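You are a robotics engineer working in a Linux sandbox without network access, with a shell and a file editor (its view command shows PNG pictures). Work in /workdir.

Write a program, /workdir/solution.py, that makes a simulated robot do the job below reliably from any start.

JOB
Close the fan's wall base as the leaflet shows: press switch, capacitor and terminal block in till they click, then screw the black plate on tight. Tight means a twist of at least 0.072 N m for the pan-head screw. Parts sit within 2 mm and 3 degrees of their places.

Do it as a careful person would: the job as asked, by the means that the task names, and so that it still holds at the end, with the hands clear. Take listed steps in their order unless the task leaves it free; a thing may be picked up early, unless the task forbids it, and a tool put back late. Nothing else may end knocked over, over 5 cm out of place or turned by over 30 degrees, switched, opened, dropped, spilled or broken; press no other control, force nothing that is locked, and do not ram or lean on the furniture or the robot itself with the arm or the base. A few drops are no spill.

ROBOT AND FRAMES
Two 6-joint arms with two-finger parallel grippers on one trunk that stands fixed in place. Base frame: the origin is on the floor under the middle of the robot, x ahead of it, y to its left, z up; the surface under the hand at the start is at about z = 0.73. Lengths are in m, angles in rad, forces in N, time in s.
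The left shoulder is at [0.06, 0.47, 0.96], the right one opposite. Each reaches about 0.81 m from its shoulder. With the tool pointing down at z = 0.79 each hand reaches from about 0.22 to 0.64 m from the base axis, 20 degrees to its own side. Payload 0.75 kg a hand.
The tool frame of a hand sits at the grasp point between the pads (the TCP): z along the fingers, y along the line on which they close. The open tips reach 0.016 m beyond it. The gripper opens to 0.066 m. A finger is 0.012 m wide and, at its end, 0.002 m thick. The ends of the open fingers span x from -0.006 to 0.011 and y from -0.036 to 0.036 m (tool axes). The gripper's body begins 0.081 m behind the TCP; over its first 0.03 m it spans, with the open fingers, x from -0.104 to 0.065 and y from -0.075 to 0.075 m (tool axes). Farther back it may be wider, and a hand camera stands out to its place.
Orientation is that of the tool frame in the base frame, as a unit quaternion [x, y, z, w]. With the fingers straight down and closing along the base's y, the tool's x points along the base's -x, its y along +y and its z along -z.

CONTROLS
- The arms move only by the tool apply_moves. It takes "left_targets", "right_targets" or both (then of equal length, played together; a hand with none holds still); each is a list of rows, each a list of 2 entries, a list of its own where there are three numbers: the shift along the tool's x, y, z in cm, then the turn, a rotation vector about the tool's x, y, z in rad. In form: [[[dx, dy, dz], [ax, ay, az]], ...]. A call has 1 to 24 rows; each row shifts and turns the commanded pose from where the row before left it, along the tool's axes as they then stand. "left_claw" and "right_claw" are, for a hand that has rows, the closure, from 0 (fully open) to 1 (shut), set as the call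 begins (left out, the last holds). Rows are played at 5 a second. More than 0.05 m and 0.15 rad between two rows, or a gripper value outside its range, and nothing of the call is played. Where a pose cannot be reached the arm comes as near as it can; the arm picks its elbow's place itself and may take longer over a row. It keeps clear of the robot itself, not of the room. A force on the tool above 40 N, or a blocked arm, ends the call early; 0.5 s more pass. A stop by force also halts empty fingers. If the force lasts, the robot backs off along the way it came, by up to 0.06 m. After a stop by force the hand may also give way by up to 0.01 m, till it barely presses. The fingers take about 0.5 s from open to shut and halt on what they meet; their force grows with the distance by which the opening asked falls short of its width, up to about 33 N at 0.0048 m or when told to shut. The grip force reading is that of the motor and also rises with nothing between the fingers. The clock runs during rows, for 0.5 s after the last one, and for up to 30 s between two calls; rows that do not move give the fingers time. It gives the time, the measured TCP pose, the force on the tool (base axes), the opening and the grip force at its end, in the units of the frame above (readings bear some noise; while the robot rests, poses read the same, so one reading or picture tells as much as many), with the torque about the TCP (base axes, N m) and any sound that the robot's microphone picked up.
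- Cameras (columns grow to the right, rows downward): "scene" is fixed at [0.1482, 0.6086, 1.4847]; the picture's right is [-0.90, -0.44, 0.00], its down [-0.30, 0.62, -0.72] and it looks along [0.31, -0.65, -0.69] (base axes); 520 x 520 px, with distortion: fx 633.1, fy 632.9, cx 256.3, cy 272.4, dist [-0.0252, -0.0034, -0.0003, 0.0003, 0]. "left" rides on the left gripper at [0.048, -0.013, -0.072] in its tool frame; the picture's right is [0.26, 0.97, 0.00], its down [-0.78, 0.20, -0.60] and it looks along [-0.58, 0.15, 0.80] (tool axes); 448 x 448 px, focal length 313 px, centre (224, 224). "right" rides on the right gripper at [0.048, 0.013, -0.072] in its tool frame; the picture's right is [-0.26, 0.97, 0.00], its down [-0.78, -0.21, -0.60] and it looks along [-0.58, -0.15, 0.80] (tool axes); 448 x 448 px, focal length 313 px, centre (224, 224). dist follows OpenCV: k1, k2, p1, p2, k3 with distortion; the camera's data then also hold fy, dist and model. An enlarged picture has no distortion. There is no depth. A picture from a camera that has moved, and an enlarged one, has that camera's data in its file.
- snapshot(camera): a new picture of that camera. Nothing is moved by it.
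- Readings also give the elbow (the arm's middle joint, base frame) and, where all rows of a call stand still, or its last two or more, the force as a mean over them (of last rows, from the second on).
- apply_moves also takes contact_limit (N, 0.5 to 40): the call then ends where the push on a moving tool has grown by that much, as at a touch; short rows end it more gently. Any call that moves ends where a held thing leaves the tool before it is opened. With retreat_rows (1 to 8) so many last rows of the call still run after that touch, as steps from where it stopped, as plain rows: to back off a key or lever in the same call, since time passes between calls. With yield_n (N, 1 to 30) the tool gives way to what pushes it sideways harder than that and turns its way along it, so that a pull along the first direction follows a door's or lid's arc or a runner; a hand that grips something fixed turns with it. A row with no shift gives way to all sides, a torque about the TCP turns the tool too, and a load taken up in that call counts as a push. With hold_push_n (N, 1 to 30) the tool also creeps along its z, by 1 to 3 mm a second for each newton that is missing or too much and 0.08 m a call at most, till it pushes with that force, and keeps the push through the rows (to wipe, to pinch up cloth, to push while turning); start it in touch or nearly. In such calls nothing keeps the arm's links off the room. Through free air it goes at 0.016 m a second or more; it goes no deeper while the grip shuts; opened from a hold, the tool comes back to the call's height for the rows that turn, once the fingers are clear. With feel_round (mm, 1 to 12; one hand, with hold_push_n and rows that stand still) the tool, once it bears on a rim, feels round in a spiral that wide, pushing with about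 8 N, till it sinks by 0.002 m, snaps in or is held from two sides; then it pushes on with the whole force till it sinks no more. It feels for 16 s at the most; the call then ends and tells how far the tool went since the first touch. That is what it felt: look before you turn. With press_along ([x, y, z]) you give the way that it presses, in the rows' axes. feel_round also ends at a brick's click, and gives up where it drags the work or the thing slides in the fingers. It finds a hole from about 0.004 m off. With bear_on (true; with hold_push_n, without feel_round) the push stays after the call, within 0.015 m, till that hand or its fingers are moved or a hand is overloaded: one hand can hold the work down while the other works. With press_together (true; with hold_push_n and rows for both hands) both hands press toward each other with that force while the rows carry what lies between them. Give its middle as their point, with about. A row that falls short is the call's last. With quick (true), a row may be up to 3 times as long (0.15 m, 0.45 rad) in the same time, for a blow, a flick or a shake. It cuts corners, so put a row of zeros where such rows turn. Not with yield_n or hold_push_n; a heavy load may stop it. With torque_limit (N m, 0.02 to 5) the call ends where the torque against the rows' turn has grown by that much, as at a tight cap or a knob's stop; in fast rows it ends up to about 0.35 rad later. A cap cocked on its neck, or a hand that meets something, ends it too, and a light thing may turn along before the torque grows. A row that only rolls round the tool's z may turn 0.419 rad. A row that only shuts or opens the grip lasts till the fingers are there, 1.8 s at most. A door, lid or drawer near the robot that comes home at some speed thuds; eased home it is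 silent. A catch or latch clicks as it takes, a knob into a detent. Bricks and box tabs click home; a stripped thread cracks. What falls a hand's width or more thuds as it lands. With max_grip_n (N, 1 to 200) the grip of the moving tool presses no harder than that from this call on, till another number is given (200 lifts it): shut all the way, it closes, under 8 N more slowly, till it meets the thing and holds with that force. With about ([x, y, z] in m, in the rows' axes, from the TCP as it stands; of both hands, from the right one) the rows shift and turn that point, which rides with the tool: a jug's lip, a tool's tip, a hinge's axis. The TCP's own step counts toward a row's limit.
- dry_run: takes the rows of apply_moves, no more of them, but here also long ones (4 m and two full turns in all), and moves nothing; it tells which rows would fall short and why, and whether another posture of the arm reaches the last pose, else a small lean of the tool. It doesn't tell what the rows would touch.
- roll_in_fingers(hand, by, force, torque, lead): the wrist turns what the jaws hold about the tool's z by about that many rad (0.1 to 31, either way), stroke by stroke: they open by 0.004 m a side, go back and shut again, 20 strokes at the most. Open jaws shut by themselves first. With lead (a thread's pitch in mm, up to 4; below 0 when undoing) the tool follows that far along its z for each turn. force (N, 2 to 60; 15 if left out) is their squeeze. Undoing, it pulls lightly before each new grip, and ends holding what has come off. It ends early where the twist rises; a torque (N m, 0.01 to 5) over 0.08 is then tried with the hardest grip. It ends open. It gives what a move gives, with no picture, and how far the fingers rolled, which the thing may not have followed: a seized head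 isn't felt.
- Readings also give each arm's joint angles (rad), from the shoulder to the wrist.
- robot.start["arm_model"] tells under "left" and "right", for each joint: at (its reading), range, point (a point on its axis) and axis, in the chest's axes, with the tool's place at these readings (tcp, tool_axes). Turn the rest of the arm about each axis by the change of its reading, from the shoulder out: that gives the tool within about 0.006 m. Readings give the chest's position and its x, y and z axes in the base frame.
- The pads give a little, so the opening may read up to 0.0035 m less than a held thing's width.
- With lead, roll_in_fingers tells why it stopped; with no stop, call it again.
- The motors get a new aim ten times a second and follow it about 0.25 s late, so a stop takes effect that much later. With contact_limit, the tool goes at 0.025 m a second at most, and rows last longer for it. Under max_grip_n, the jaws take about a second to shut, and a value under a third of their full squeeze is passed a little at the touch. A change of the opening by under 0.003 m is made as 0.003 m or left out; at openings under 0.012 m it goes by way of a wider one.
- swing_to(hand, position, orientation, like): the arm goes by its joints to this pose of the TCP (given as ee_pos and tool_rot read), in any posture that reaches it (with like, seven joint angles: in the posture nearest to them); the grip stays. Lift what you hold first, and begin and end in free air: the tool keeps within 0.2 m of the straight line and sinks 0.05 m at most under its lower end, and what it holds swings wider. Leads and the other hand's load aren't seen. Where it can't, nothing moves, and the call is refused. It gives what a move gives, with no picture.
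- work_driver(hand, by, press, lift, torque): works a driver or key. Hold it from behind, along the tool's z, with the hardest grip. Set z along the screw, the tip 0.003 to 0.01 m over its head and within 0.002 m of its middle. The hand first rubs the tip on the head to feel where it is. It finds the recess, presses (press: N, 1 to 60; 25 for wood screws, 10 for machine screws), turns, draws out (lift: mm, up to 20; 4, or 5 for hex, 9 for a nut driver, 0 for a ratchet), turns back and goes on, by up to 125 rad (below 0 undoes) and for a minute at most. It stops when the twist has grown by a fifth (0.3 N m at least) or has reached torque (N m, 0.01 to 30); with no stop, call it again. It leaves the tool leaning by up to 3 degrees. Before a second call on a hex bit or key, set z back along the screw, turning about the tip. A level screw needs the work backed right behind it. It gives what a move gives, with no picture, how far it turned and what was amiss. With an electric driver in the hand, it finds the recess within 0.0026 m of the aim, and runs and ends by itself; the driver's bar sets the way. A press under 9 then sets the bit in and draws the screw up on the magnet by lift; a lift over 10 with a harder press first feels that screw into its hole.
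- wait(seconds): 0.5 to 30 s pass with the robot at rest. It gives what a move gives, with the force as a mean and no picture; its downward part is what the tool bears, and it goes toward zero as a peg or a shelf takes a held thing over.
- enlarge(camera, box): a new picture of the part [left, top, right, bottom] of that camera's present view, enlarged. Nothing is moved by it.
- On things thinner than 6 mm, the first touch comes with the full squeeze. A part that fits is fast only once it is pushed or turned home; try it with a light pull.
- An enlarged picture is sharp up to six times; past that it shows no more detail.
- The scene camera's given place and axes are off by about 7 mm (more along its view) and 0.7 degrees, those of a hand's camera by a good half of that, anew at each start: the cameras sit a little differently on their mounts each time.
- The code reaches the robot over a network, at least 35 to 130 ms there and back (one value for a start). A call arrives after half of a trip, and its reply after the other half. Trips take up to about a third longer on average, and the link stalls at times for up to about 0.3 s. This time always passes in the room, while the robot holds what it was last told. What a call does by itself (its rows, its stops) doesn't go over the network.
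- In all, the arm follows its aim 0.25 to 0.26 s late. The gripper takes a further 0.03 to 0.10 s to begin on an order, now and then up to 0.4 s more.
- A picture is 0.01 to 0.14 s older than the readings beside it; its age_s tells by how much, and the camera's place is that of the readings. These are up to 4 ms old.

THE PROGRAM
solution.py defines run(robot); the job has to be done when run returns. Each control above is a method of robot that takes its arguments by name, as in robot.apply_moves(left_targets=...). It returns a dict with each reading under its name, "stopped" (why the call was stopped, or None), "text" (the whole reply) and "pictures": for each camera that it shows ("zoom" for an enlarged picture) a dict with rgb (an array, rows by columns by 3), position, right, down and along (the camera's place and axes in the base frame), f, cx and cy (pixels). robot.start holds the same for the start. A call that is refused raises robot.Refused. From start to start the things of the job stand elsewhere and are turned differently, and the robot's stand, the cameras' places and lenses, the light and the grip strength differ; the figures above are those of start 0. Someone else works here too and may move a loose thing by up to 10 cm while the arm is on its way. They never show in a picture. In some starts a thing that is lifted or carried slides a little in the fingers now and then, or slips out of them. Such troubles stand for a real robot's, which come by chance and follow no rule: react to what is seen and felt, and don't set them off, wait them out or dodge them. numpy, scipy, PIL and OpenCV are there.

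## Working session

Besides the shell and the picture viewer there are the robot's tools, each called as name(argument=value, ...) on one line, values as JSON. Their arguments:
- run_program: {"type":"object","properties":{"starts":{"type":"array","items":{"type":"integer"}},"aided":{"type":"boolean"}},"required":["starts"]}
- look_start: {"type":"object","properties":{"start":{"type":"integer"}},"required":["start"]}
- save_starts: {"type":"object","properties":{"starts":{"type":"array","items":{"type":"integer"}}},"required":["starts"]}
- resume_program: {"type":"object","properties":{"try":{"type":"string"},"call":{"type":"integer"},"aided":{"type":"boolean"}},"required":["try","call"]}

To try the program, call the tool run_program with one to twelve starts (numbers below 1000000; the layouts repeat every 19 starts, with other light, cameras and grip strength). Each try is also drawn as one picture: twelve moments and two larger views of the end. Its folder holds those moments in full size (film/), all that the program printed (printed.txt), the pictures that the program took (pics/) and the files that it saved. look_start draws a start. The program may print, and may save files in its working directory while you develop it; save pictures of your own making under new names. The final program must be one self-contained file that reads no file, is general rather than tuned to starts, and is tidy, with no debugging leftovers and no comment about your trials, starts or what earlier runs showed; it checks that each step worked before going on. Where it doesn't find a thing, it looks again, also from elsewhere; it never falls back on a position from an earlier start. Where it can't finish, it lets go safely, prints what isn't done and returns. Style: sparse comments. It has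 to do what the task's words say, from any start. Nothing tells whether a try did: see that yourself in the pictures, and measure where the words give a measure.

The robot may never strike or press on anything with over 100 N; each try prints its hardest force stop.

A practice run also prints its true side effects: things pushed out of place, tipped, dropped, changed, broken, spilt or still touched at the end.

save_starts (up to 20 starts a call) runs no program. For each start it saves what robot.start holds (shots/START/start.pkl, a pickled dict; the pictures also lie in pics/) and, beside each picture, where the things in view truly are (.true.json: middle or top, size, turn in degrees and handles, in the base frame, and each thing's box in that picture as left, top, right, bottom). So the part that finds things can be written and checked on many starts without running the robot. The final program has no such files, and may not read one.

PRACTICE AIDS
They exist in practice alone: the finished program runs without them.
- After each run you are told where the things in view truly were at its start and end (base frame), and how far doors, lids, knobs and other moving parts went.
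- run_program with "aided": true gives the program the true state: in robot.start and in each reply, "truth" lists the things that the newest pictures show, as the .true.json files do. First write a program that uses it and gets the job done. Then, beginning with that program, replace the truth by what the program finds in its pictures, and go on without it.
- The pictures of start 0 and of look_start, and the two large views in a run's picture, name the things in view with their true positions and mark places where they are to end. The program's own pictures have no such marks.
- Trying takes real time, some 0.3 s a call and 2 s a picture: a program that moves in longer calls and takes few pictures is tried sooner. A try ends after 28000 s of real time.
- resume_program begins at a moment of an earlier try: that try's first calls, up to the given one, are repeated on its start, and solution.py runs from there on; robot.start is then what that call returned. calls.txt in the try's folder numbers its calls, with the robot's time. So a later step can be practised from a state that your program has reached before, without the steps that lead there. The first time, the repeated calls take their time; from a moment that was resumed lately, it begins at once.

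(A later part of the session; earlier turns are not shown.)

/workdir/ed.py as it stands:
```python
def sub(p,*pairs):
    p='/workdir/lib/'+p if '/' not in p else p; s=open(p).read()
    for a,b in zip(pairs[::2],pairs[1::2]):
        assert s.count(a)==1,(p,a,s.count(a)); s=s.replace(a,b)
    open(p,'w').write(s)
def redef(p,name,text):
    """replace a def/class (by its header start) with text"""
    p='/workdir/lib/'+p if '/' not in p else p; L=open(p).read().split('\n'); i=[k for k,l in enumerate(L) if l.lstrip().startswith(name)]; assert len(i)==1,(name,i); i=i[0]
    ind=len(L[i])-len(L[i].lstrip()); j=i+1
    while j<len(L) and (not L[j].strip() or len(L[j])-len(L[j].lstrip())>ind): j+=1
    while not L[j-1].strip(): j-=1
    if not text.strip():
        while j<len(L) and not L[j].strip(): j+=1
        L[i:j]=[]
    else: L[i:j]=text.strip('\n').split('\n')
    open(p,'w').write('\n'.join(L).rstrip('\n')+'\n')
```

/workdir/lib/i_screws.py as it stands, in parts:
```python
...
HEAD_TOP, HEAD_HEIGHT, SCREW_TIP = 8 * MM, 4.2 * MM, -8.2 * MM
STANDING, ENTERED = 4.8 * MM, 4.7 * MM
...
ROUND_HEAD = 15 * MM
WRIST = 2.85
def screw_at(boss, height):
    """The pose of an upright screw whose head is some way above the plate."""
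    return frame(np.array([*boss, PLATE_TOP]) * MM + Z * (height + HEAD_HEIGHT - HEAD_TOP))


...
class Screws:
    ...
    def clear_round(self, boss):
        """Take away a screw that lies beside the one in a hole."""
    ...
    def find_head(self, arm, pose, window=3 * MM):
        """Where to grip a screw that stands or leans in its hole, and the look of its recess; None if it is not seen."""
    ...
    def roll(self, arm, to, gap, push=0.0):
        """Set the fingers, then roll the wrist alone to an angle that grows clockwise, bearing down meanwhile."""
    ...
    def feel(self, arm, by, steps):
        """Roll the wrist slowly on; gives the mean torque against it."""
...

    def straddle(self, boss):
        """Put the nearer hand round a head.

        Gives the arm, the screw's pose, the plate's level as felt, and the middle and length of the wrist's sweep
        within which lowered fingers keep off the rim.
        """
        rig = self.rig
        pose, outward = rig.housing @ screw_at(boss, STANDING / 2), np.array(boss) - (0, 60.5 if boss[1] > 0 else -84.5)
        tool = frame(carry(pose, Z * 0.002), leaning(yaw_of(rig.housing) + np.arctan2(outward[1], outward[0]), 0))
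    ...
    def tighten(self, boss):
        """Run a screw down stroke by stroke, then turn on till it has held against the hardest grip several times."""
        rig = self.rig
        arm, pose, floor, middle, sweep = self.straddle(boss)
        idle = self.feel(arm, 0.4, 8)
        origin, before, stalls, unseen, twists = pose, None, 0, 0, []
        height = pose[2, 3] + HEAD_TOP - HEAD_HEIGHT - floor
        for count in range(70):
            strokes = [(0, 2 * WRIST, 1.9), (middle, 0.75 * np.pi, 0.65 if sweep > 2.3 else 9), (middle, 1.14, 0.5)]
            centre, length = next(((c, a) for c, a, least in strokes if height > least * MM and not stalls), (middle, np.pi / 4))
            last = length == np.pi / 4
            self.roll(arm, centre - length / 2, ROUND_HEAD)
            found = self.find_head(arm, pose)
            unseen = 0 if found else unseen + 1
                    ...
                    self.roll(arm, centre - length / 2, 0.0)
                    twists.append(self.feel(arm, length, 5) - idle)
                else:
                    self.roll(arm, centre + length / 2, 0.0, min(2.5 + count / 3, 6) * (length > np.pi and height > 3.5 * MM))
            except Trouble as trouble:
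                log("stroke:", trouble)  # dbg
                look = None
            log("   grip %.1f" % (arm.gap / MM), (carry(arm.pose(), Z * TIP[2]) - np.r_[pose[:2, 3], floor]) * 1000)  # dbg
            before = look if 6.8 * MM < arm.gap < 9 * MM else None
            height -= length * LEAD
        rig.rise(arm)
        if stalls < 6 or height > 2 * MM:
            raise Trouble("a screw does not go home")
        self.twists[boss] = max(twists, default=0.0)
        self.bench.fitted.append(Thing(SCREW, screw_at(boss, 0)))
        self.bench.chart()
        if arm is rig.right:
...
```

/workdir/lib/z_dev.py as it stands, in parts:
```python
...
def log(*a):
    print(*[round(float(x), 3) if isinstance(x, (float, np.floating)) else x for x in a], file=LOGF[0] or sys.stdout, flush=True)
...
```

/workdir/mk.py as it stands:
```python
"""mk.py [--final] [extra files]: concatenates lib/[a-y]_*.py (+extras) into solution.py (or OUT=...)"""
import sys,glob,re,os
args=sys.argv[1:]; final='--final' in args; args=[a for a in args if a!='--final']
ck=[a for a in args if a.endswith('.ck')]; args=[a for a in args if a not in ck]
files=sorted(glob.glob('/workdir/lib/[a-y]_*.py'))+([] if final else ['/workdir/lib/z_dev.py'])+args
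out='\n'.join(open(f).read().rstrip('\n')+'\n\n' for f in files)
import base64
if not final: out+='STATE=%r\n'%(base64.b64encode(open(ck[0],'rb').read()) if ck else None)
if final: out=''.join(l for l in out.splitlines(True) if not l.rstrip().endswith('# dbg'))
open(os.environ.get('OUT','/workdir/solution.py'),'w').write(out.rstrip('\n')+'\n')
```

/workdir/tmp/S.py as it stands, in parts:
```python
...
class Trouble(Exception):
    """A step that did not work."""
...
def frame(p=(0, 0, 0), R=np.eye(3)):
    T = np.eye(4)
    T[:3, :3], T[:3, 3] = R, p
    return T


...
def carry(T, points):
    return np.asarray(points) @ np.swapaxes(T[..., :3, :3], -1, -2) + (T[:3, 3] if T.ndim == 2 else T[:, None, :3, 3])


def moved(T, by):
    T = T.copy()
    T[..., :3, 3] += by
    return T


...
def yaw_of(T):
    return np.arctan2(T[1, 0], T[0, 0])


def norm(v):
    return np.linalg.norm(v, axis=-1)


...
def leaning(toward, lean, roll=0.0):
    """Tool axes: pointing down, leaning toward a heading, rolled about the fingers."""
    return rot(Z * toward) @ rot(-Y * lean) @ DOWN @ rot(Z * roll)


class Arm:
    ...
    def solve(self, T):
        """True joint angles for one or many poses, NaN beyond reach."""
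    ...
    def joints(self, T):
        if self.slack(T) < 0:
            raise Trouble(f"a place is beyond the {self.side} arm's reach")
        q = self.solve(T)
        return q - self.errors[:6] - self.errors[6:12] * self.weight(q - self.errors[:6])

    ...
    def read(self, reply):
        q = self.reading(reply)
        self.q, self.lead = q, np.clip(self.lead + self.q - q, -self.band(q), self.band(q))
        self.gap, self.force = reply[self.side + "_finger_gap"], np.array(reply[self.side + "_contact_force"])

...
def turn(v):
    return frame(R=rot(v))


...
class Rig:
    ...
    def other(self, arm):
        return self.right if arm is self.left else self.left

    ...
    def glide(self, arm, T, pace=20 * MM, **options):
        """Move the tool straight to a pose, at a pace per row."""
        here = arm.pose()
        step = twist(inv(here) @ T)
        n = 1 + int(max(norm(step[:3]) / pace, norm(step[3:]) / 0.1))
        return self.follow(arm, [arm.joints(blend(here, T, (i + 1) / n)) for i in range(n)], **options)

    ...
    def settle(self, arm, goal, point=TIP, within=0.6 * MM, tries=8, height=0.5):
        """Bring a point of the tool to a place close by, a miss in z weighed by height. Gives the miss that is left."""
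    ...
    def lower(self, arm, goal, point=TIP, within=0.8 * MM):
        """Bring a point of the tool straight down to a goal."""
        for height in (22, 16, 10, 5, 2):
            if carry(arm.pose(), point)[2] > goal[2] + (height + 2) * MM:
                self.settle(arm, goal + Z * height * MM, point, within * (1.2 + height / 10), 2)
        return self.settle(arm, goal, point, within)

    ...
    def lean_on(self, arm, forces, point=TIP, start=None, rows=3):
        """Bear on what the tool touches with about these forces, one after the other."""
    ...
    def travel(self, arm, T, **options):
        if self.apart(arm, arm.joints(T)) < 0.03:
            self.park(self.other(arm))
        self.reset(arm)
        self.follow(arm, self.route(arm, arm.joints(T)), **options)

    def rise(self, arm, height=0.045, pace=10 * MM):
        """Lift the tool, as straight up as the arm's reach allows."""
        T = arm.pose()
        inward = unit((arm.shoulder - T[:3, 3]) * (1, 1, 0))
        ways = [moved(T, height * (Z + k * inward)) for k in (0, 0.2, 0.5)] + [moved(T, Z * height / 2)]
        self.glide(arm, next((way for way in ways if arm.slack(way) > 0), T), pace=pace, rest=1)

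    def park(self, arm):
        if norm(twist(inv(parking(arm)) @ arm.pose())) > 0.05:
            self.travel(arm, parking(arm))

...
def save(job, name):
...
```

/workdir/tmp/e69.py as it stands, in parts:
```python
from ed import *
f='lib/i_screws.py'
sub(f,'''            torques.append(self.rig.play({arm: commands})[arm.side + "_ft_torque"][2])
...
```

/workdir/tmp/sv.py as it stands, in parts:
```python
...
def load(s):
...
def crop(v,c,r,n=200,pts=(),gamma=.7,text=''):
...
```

```bash
cd /workdir; grep -a "=== DONE [567]" runs/060_start22/out.txt | cut -c1-400; ls runs/060_start22/pics | awk -F_ '$1>=605 && $1<=660' | tr '\n' ' '
```

```text
=== DONE 5 pressing in the terminal block cpu 8 rss 205 plate [327, -289, 748] y-155 t0; block [397, 100, 763] y87 t0; capacitor [394, 46, 772] y87 t0; block [392, -8, 771] y-93 t0; screw [563, 146, 733] y26 t78; screw [432, 347, 742] y-70 t78; screw [312, 197, 742] y-157 t78; screw [272, 14, 733] y-73 t78; housing [394, 29, 769] y-93 t0; leaflet [720, -123, 863] y-91 t0
=== DONE 6 laying the plate on cpu 2 rss 205 plate [394, 39, 796] y-92 t0; block [397, 100, 763] y87 t0; capacitor [394, 46, 772] y87 t0; block [392, -8, 771] y-93 t0; screw [563, 146, 733] y26 t78; screw [432, 347, 742] y-70 t78; screw [312, 197, 742] y-157 t78; screw [272, 14, 733] y-73 t78; housing [394, 29, 769] y-93 t0
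=== DONE 7 fastening screw 1 cpu 8 rss 218 plate [409, 24, 796] y-94 t0; block [413, 84, 763] y86 t0; capacitor [409, 30, 772] y86 t0; block [406, -24, 771] y-94 t0; screw [563, 146, 733] y26 t78; screw [449, 331, 742] y-70 t78; screw [372, 119, 787] y53 t0; screw [272, 14, 733] y-73 t78; housing [408, 13, 769] y-94 t0; leaflet [720, -123, 863] y-91 t0
606_right.json 606_right.png 608_right.json 608_right.png 613_zoom.json 613_zoom.png 615_zoom.json 615_zoom.png 618_zoom.json 618_zoom.png 624_zoom.json 624_zoom.png 641_zoom.json 641_zoom.png 643_zoom.json 643_zoom.png 657_zoom.json 657_zoom.png 
```

```bash
cd /workdir; cat > solution.py <<'EOF'
import numpy as np
def show(r):
    print(r["time"], r["left_ee_pos"], r["left_tool_rot"], r["left_joint angles"], r["left_contact_force"], r["left_ft_torque"], r["left_finger_gap"])
def truth(robot):
    print([(t["name"][-8:], t["centre"], t["yaw"]) for t in robot.snapshot(camera="scene").get("truth", []) if "centre" in t and any(k in t["name"] for k in ("plate", "board"))])
def run(robot):
    show(robot.start); print(robot.start["text"][:1500]); truth(robot); robot.snapshot(camera="left")
    r = robot.apply_moves(left_targets=[[[0, 0, 0], [0, 0, 0]]] * 3); show(r)
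EOF
python - <<'EOF'
import json,glob
for n in (606,608,613,615,618,624,641,643,657):
    f=glob.glob('runs/060_start22/pics/%d_*.json'%n)[0]
    d=json.load(open(f)); print(n,{k:d[k] for k in d if k in('time','position','age_s')})
EOF
ls runs/060_start22/pics | grep png | sort -n | sed -n 150,260p | tr '\n' ' '
```

```text
606 {'position': [0.4648, -0.0901, 0.9635], 'age_s': 0.043}
608 {'position': [0.3998, 0.0852, 1.0259], 'age_s': 0.039}
613 {'position': [0.3121, 0.204, 0.9083], 'age_s': 0.038}
615 {'position': [0.237, 0.2735, 0.8725], 'age_s': 0.049}
618 {'position': [0.2467, 0.1049, 0.8682], 'age_s': 0.03}
624 {'position': [0.319, 0.2889, 0.7953], 'age_s': 0.027}
641 {'position': [0.1835, -0.0051, 0.9112], 'age_s': 0.02}
643 {'position': [0.3199, -0.0551, 0.9498], 'age_s': 0.047}
657 {'position': [0.3209, -0.056, 0.9512], 'age_s': 0.019}
301_zoom.png 302_zoom.png 303_zoom.png 304_zoom.png 306_zoom.png 308_zoom.png 312_zoom.png 316_zoom.png 327_zoom.png 331_left.png 335_zoom.png 366_left.png 368_left.png 374_left.png 381_left.png 386_zoom.png 388_zoom.png 391_zoom.png 395_zoom.png 407_zoom.png 411_left.png 415_zoom.png 434_left.png 436_left.png 444_left.png 451_left.png 455_zoom.png 457_zoom.png 460_zoom.png 464_zoom.png 474_zoom.png 479_zoom.png 486_zoom.png 488_zoom.png 491_zoom.png 496_zoom.png 508_zoom.png 511_left.png 515_zoom.png 541_left.png 543_left.png 550_left.png 557_left.png 564_right.png 565_zoom.png 567_right.png 569_right.png 572_right.png 578_right.png 585_right.png 588_right.png 604_right.png 606_right.png 608_right.png 613_zoom.png 615_zoom.png 618_zoom.png 624_zoom.png 641_zoom.png 643_zoom.png 657_zoom.png 668_zoom.png 689_zoom.png 696_zoom.png 702_zoom.png 711_zoom.png 720_left.png 721_zoom.png 723_left.png 724_zoom.png 726_left.png 727_zoom.png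 730_zoom.png 736_zoom.png 757_zoom.png 766_zoom.png 773_zoom.png 780_zoom.png 785_zoom.png 792_zoom.png 797_zoom.png 801_zoom.png 809_zoom.png 814_zoom.png 818_zoom.png 822_zoom.png 828_zoom.png 832_zoom.png 839_zoom.png 845_zoom.png 855_zoom.png 866_zoom.png 879_zoom.png 889_zoom.png 892_zoom.png 894_zoom.png 897_zoom.png 900_zoom.png 903_zoom.png 906_left.png 907_zoom.png 908_zoom.png 909_zoom.png 910_zoom.png 911_zoom.png 912_zoom.png 914_zoom.png 918_zoom.png 921_zoom.png 925_zoom.png 953_zoom.png 
```

resume_program(try="060_start22", call=633, aided=true)

```text
start 22: the program ran to its end; ended at 1018 s after 3 calls; force stops 0; side effects: wb screw2 is still touched; picture: runs/063_start22/film.png
truly, at the start (base frame, m): black hanger plate middle [0.406, -0.423, 0.748], turned -153.0 degrees; rotary switch block middle [0.562, 0.085, 0.756], turned 0.0 degrees; plug-in capacitor middle [0.475, 0.285, 0.746], turned 158.0 degrees; terminal block middle [0.531, 0.195, 0.747], turned -61.0 degrees; pan-head screw middle [0.563, 0.146, 0.733], turned 26.0 degrees; pan-head screw middle [0.486, 0.217, 0.742], turned -67.0 degrees; pan-head screw middle [0.374, 0.062, 0.742], turned -156.0 degrees; pan-head screw middle [0.352, 0.038, 0.733], turned -18.0 degrees; open base housing middle [0.463, -0.104, 0.769], turned -90.0 degrees; cradle board middle [0.463, -0.108, 0.749], turned -90.0 degrees; green screwdriver middle [0.401, 0.197, 0.754], turned -90.0 degrees; wall base leaflet middle [0.72, -0.123, 0.863], turned -91.0 degrees
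truly, at the end (base frame, m): black hanger plate middle [0.407, 0.029, 0.796], turned -94.0 degrees; pan-head screw middle [0.563, 0.146, 0.733], turned 26.0 degrees; pan-head screw middle [0.447, 0.338, 0.742], turned -70.0 degrees; pan-head screw middle [0.37, 0.122, 0.792], turned 71.0 degrees; pan-head screw middle [0.272, 0.014, 0.733], turned -73.0 degrees; open base housing middle [0.407, 0.017, 0.77], turned -93.0 degrees; cradle board middle [0.406, 0.015, 0.749], turned -93.0 degrees; green screwdriver middle [0.36, 0.323, 0.754], turned -94.0 degrees; blue shorts middle [0.702, 0.283, 0.763], its own corners (two of the hem, then the upper outer ends) [[0.754, 0.274, 0.731], [0.749, 0.391, 0.731], [0.641, 0.405, 0.733], [0.614, 0.256, 0.733]], the middle of its top edge [0.686, 0.361, 0.731], 18% lying open; yellow t-shirt middle [0.679, -0.503, 0.765], its own corners (two of the hem, then the upper outer ends) [[0.76, -0.508, 0.732], [0.684, -0.526, 0.731], [0.663, -0.405, 0.731], [0.74, -0.576, 0.733]], the middle of its top edge [0.587, -0.45, 0.732], 17% lying open; wall base leaflet middle [0.72, -0.123, 0.863], turned -91.0 degrees
1016.5 [0.3541, 0.1191, 0.8125] [0.814, -0.58, 0.019, -0.026] [0.899, 0.552, 0.0, 1.632, -0.075, 0.937, 2.845] [-4.3, -0.2, -1.4] [0.01, 0.16, -0.13] 0.015
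time: 1016.5
left_ee_pos: [0.3541, 0.1191, 0.8125]
left_tool_rot: [0.814, -0.58, 0.019, -0.026]
left_contact_force: [-4.3, -0.2, -1.4]
left_ft_torque: [0.01, 0.16, -0.13]
left_finger_gap: 0.015
left_gripper_force: 0.0
left_joint angles: [0.899, 0.552, 0.0, 1.632, -0.075, 0.937, 2.845]
left_elbow: [0.1889, 0.3071, 1.1841]
right_ee_pos: [0.3388, -0.4079, 0.9903]
right_tool_rot: [-0.146, 0.989, -0.024, -0.003]
right_contact_force: [1.6, 0.1, -0.1]
right_ft_torque: [-0.03, -0.01, 0.02]
right_finger_gap: 0.066
right_gripper_force: 0.0
right_joint angles: [0.251, -0.204, 0.0, 2.032, -0.049, 1.325, -0.031]
right_elbow: [0.0569, -0.4711, 1.2661]
left joints allow a turn about the tool's z of: [5.76, -0.175]
chest position: [-0.0, -0.0002, 0.96]
chest axes: [[1.0, 0.0, 0.0001], [0.0, 1.0, 0.0001], [-0.0001, -0.0001, 1.0]]
[('er plate', [0.407, 0.029, 0.796], -94.0), ('le board', [0.406, 0.015, 0.749], -93.0)]
1017.9 [0.3541, 0.1191, 0.8125] [0.814, -0.58, 0.019, -0.026] [0.899, 0.552, 0.0, 1.632, -0.075, 0.937, 2.847] [-3.2, -0.4, -0.7] [-0.12, 0.1, -0.1] 0.015
```

```bash
cd /workdir; sed -n 313,320p runs/060_start22/out.txt | cut -c1-200; ls runs/061_start22/pics; python - <<'EOF'
from PIL import Image
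import glob
fs=sorted(glob.glob('runs/061_start22/pics/*left.png'))
ims=[Image.open(f).crop((130,130,330,330)).resize((500,500),Image.LANCZOS) for f in fs]
W=Image.new('RGB',(1500,1000))
for i,im in enumerate(ims[:6]): W.paste(im,(i%3*500,i//3*500))
W.save('tmp/out.png'); print(fs)
EOF
```

```text
head [ 3.19 -1.33  3.99] share 0.92 lean 0
settle 1 off 0.4
floor left 1.025 head over it 5.363 1.598 2.85
settle 3 off 0.3
head [ 2.7 -3.   0. ] share 0.00 lean 0
stroke 5.70 height 5.36 like 0.00 stalls 0 [0. 0.] [] [(0.792, 71.0, 0)]
settle 3 off 0.6
   at [0.04 1.08 5.84]
689_scene.json
689_scene.png
690_left.json
690_left.png
692_scene.json
692_scene.png
693_left.json
693_left.png
695_scene.json
695_scene.png
696_left.json
696_left.png
698_scene.json
698_scene.png
699_left.json
699_left.png
701_scene.json
701_scene.png
702_left.json
702_left.png
['runs/061_start22/pics/690_left.png', 'runs/061_start22/pics/693_left.png', 'runs/061_start22/pics/696_left.png', 'runs/061_start22/pics/699_left.png', 'runs/061_start22/pics/702_left.png']
```

View /workdir/tmp/out.png

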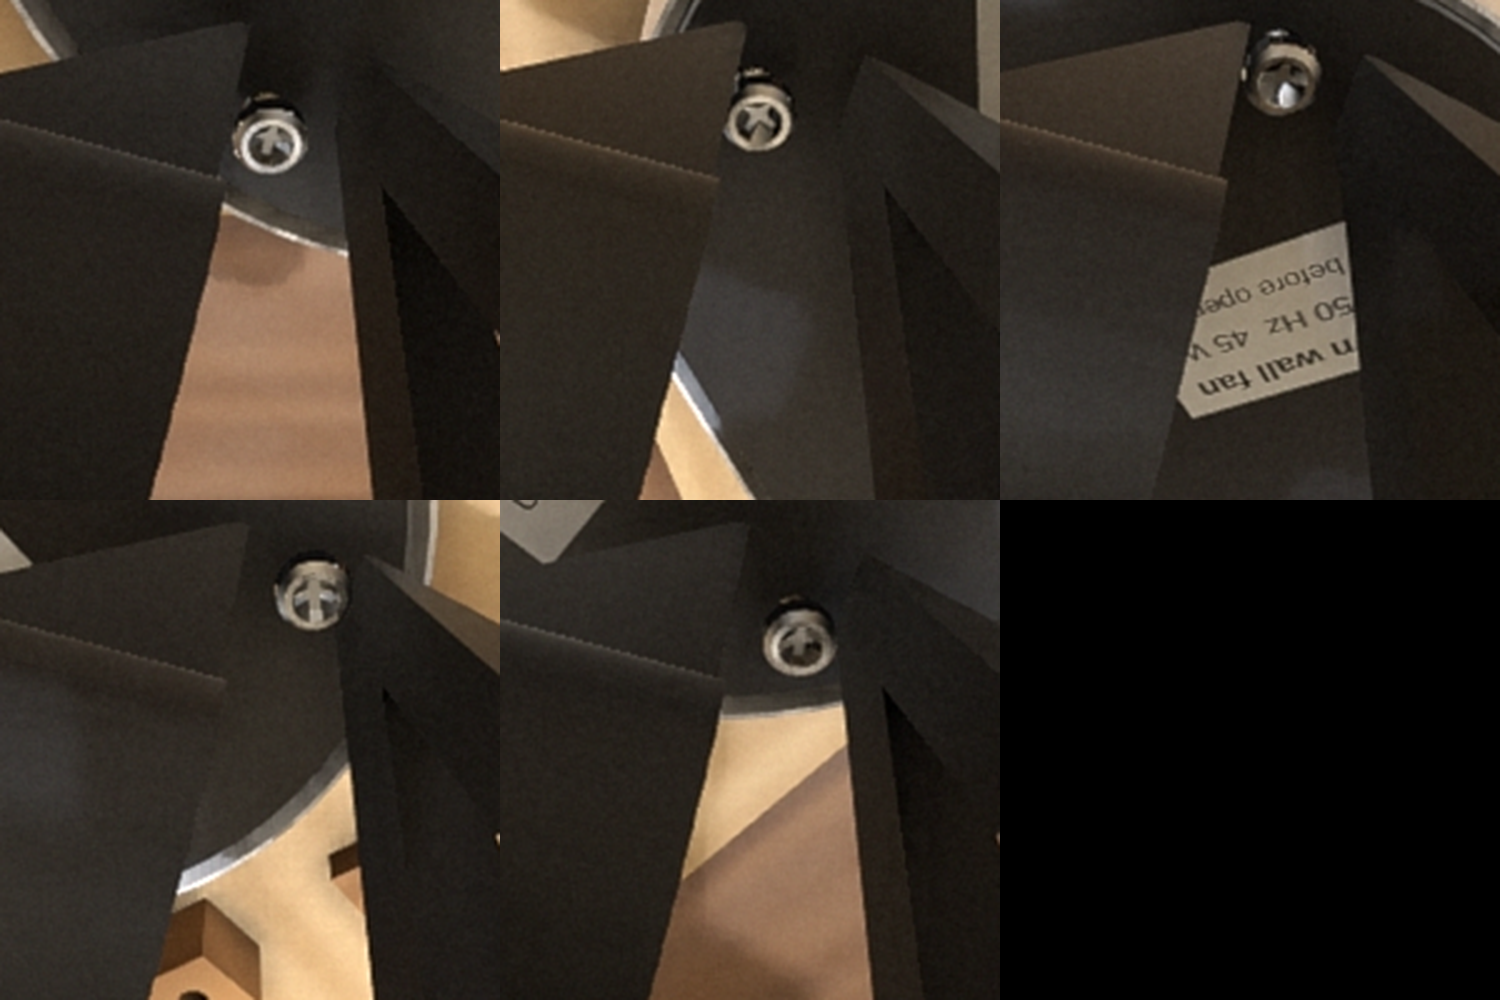

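```bash
cd /workdir; cat > tmp/e70.py <<'EOF'
from ed import *
f='lib/i_screws.py'
s=open(f).read()
a=s.index('    def straddle(self, boss):'); b=s.index('        origin, before, stalls, unseen, twists')
s=s[:a]+'''    def hover(self, boss):
        """Bring the nearer hand over a head. Gives the arm, and the wrist's angles between which its fingers clear the rim."""
        rig = self.rig
        pose, outward = rig.housing @ screw_at(boss, STANDING / 2), np.array(boss) - (0, 60.5 if boss[1] > 0 else -84.5)
        tool = frame(carry(pose, Z * 0.002), leaning(yaw_of(rig.housing) + np.arctan2(outward[1], outward[0]), 0))
        arm = min(rig.arms, key=lambda arm: norm(arm.shoulder - tool[:3, 3]))
        inward = arm.sign * (arm.solve(tool) - arm.errors[:6])[5]
        first, last = max(inward - 1.4, -WRIST), min(inward + 1.4, WRIST)
        tool = tool @ turn(Z * ((first + last) / 2 - inward))
        rig.park(rig.other(arm))
        rig.travel(arm, moved(tool, Z * 0.055), gap=ROUND_HEAD)
        rig.glide(arm, moved(tool, Z * (TIP[2] + 0.013)), pace=8 * MM, rest=1)
        return arm, first, last

    def straddle(self, arm, boss, first, last):
        """Lower the fingers round a head. Gives the screw's pose and the plate's level as felt."""
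        rig = self.rig
        for to in ((first + last) / 2, first, last):
            self.roll(arm, to, ROUND_HEAD)
            found = self.find_head(arm, rig.housing @ screw_at(boss, STANDING / 2), 6 * MM)
            if found:
                break
        else:
            raise Trouble("a screw's head cannot be seen")
        self.roll(arm, (first + last) / 2, ROUND_HEAD)
        pose, tips = found[0], Z * TIP[2]
        level = np.r_[pose[:2, 3], TABLE + PLATE_TOP * MM]
        rig.lower(arm, level + Z * 4 * MM, tips)
        rig.lean_on(arm, -Z * 5, tips, arm.joints(moved(arm.pose(), level - carry(arm.pose(), tips))))
        floor = carry(arm.pose(), tips)[2]
        log("floor", arm.side, (floor - level[2]) / MM, "head over it", (pose[2, 3] + HEAD_TOP - HEAD_HEIGHT - floor) / MM, first, last)  # dbg
        rig.lean_on(arm, Z * 0.5, tips)
        if floor > level[2] + 3.8 * MM:
            rig.rise(arm)
            self.clear_round(boss)
            raise Trouble("something kept the fingers off the plate")
        rig.settle(arm, np.r_[pose[:2, 3], floor + 3.5 * MM], tips, height=1)
        pose = (self.find_head(arm, pose, 4 * MM) or found)[0]
        rig.settle(arm, np.r_[pose[:2, 3], floor + 3.5 * MM], tips, 0.8 * MM, height=1)
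        return pose, floor

    def tighten(self, boss):
        """Run a screw down stroke by stroke, then turn on till it has held against the hardest grip several times."""
        rig = self.rig
        arm, *span = self.hover(boss)
        idle = self.feel(arm, 0.4, 8)
        pose, floor = self.straddle(arm, boss, *span)
        middle, sweep = np.mean(span), np.ptp(span)
'''+s[b:]
open(f,'w').write(s)
sub(f,'''            before = look if 6.8 * MM''','''            if not found and arm.gap < EMPTY:
                raise Trouble("the fingers have lost a screw's head")
            before = look if 6.8 * MM''')
EOF
PYTHONPATH=. python tmp/e70.py && python mk.py --final && python chk.py solution.py --unused; wc solution.py; awk 'length>130' solution.py | wc -l; sed -n 1,40p solution.py; cat lib/z_dev.py | head -80
```

```text
unused local views in right_way_up 786
unused local view in housing_edges 1349
unused local T in housing_edges 1349
unused name Exception
  2459  15576 122095 solution.py
0
"""Closes the fan's wall base: three parts pressed in, the plate laid on and screwed tight."""
import itertools
import re

import cv2
import numpy as np
from scipy.linalg import block_diag
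from scipy.spatial.transform import Rotation

MM = 1e-3
DEG = np.pi / 180
X, Y, Z = np.eye(3)
TABLE = 0.73


class Trouble(Exception):
    """A step that did not work."""


class OutOfReach(Trouble):
    """An arm cannot get to a place."""


# Geometry

def rot(v):
    return cv2.Rodrigues(np.asarray(v, float))[0]


def frame(p=(0, 0, 0), R=np.eye(3)):
    T = np.eye(4)
    T[:3, :3], T[:3, 3] = R, p
    return T


def flat_frame(x, y, yaw=0.0, z=TABLE):
    return frame((x, y, z), rot(Z * yaw))


def from_twist(x):
import os, pickle, sys, time
np.set_printoptions(suppress=True, linewidth=200, precision=2)
LOGF = [None]
def log(*a):
    print(*[round(float(x), 3) if isinstance(x, (float, np.floating)) else x for x in a], file=LOGF[0] or sys.stdout, flush=True)
def overlay(view, points=(), k=1.5, im=None, col=(255, 0, 0)):
    if im is None: im = cv2.resize(np.clip(view.rgb, 0, 255).astype(np.uint8), None, fx=k, fy=k, interpolation=cv2.INTER_CUBIC)
    if len(points):
        for u, v in (view.project(points) + .5) * k - .5:
            if 0 <= u < im.shape[1] - 1 and 0 <= v < im.shape[0] - 1: cv2.circle(im, (int(u * 8), int(v * 8)), 9, col, -1, cv2.LINE_AA, 3)
    return im
def sheet(name, ims, cols=4):
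    ims = list(ims)
    while len(ims) % cols: ims.append(ims[0] * 0)
    cv2.imwrite(name, np.vstack([np.hstack(ims[i:i + cols]) for i in range(0, len(ims), cols)])[..., ::-1])
KEPT = []; TRUTH = {}
import collections; DBG = collections.deque(maxlen=int(os.environ.get("NDBG", 0)))
def keep(rig, s, tag, **more):
    KEPT.append(dict(tag=tag, side=s.arm.side, q=s.q, gap=s.gap, tool=s.tool, places=rig.places.copy(), mount=s.arm.mount, errors=s.arm.errors,
        views=[dict(rgb=np.clip(v.rgb * s.arm.white + .5, 0, 255).astype(np.uint8), f=v.f, cx=v.centre[0] + .5, cy=v.centre[1] + .5, pose=v.pose) for v in s.views], truth=SPY[0].truth if SPY[0] else None, white=s.arm.white, **more))
SPY = [None]
class Spy:
    """Wraps the robot: counts calls, remembers the truth, logs sounds and stops."""
    def __init__(self, robot):
        self.robot, self.start, self.Refused, self.n, self.truth, self.time = robot, robot.start, robot.Refused, 0, robot.start.get('truth'), 0; SPY[0] = self
    def __getattr__(self, name):
        def call(**k):
            if self.time > LIMIT[0]: raise Quit()
            self.n += 1; r = getattr(self.robot, name)(**k)
            if r.get('truth'): self.truth = r['truth']
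            self.time = r.get('time', self.time); self.last = r
            extra = [l for l in r['text'].splitlines() if l.strip() and not l.startswith(('left_', 'right_', 'time', 'chest', 'truth', 'left joints', 'right joints')) and name not in ('snapshot', 'enlarge')]
            extra = [l for l in extra if not l.startswith('stops so far')]
            if extra and VERBOSE[0]: log('  [%d %s t=%.0f]' % (self.n, name, self.time), ' / '.join(extra)[:400])
            return r
        return call
VERBOSE = [True]
def save(job, name):
    import io
    class P(pickle.Pickler):
        def persistent_id(self, o):
            if isinstance(o, Spy): return 'robot'
            if isinstance(o, World): return 'world'
            if isinstance(o, Kind): return o.name
            if isinstance(o, View): return 'view'
            if isinstance(o, type) and o.__name__ in globals() and o is globals()[o.__name__] and o.__module__ not in ('numpy', 'builtins'): return 'class ' + o.__name__
    f = io.BytesIO(); P(f).dump(job); open(name + '.ck', 'wb').write(f.getvalue()); log('checkpoint', name, 'call', SPY[0].n, 'time', SPY[0].time)
def restore(robot):
    import io, base64
    class U(pickle.Unpickler):
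        def persistent_load(self, k):
            if k.startswith('class '): return globals()[k[6:]]
            return {'robot': robot, 'world': None, 'view': None, **{o.name: o for o in globals().values() if isinstance(o, Kind)}}[k]
    job = U(io.BytesIO(base64.b64decode(STATE))).load()
    job.rig.sightings = [(s[0].arm, s[0].q, *s[1:]) if len(s) == 4 else s for s in job.rig.sightings]
    job.rig.stale = False
    for arm in job.rig.arms:
        if not hasattr(arm, 'drift'): arm.drift = np.zeros(6); arm.squeezing = False
    job.screws.tried = getattr(job.screws, 'tried', set())
    job.bench.refuted = getattr(job.bench, 'refuted', [])
    job.bench.chart(); return job
def keep_view(view, tag, points=(), **more):
    KEPT.append(dict(tag=tag, views=[dict(rgb=np.clip(view.rgb + .5, 0, 255).astype(np.uint8), f=view.f, cx=view.centre[0] + .5, cy=view.centre[1] + .5, pose=view.pose)], points=points, white=1.0, call=SPY[0].n if SPY[0] else 0, **more))
def screw_truth(pose):
    T = [t for t in SPY[0].truth or [] if t['name'] == 'pan-head screw' and norm(np.array(t['centre']) - pose[:3, 3]) < .025]
    return [(t['centre'][2], t['yaw'], t['tilt']) for t in T]
def near_truth(pose):
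    T = [(norm(np.array(t['centre']) - pose[:3, 3]), t) for t in (SPY[0].truth if SPY[0] else None) or [] if any(k in t['name'] for k in ('head screw', 'switch', 'capac', 'terminal'))]
    if not T: return ''
    d, t = min(T, key=lambda a: a[0])
    return '<%s %.0fmm tilt %d>' % (t['name'].split()[-1], d / MM, t['tilt']) if d < .025 else '<nothing>'
def probe(rig, kind, tag):
    rig.robot.snapshot(camera="left")
    log('probe', tag, [(t['name'], t['centre'], t['yaw'], t['tilt']) for t in SPY[0].truth or [] if kind.name.split()[0] in t['name']])
LIMIT = [1e9]
class Quit(BaseException): pass
def rss():
    import resource; return resource.getrusage(resource.RUSAGE_SELF).ru_maxrss // 1024
FORCES = []
```

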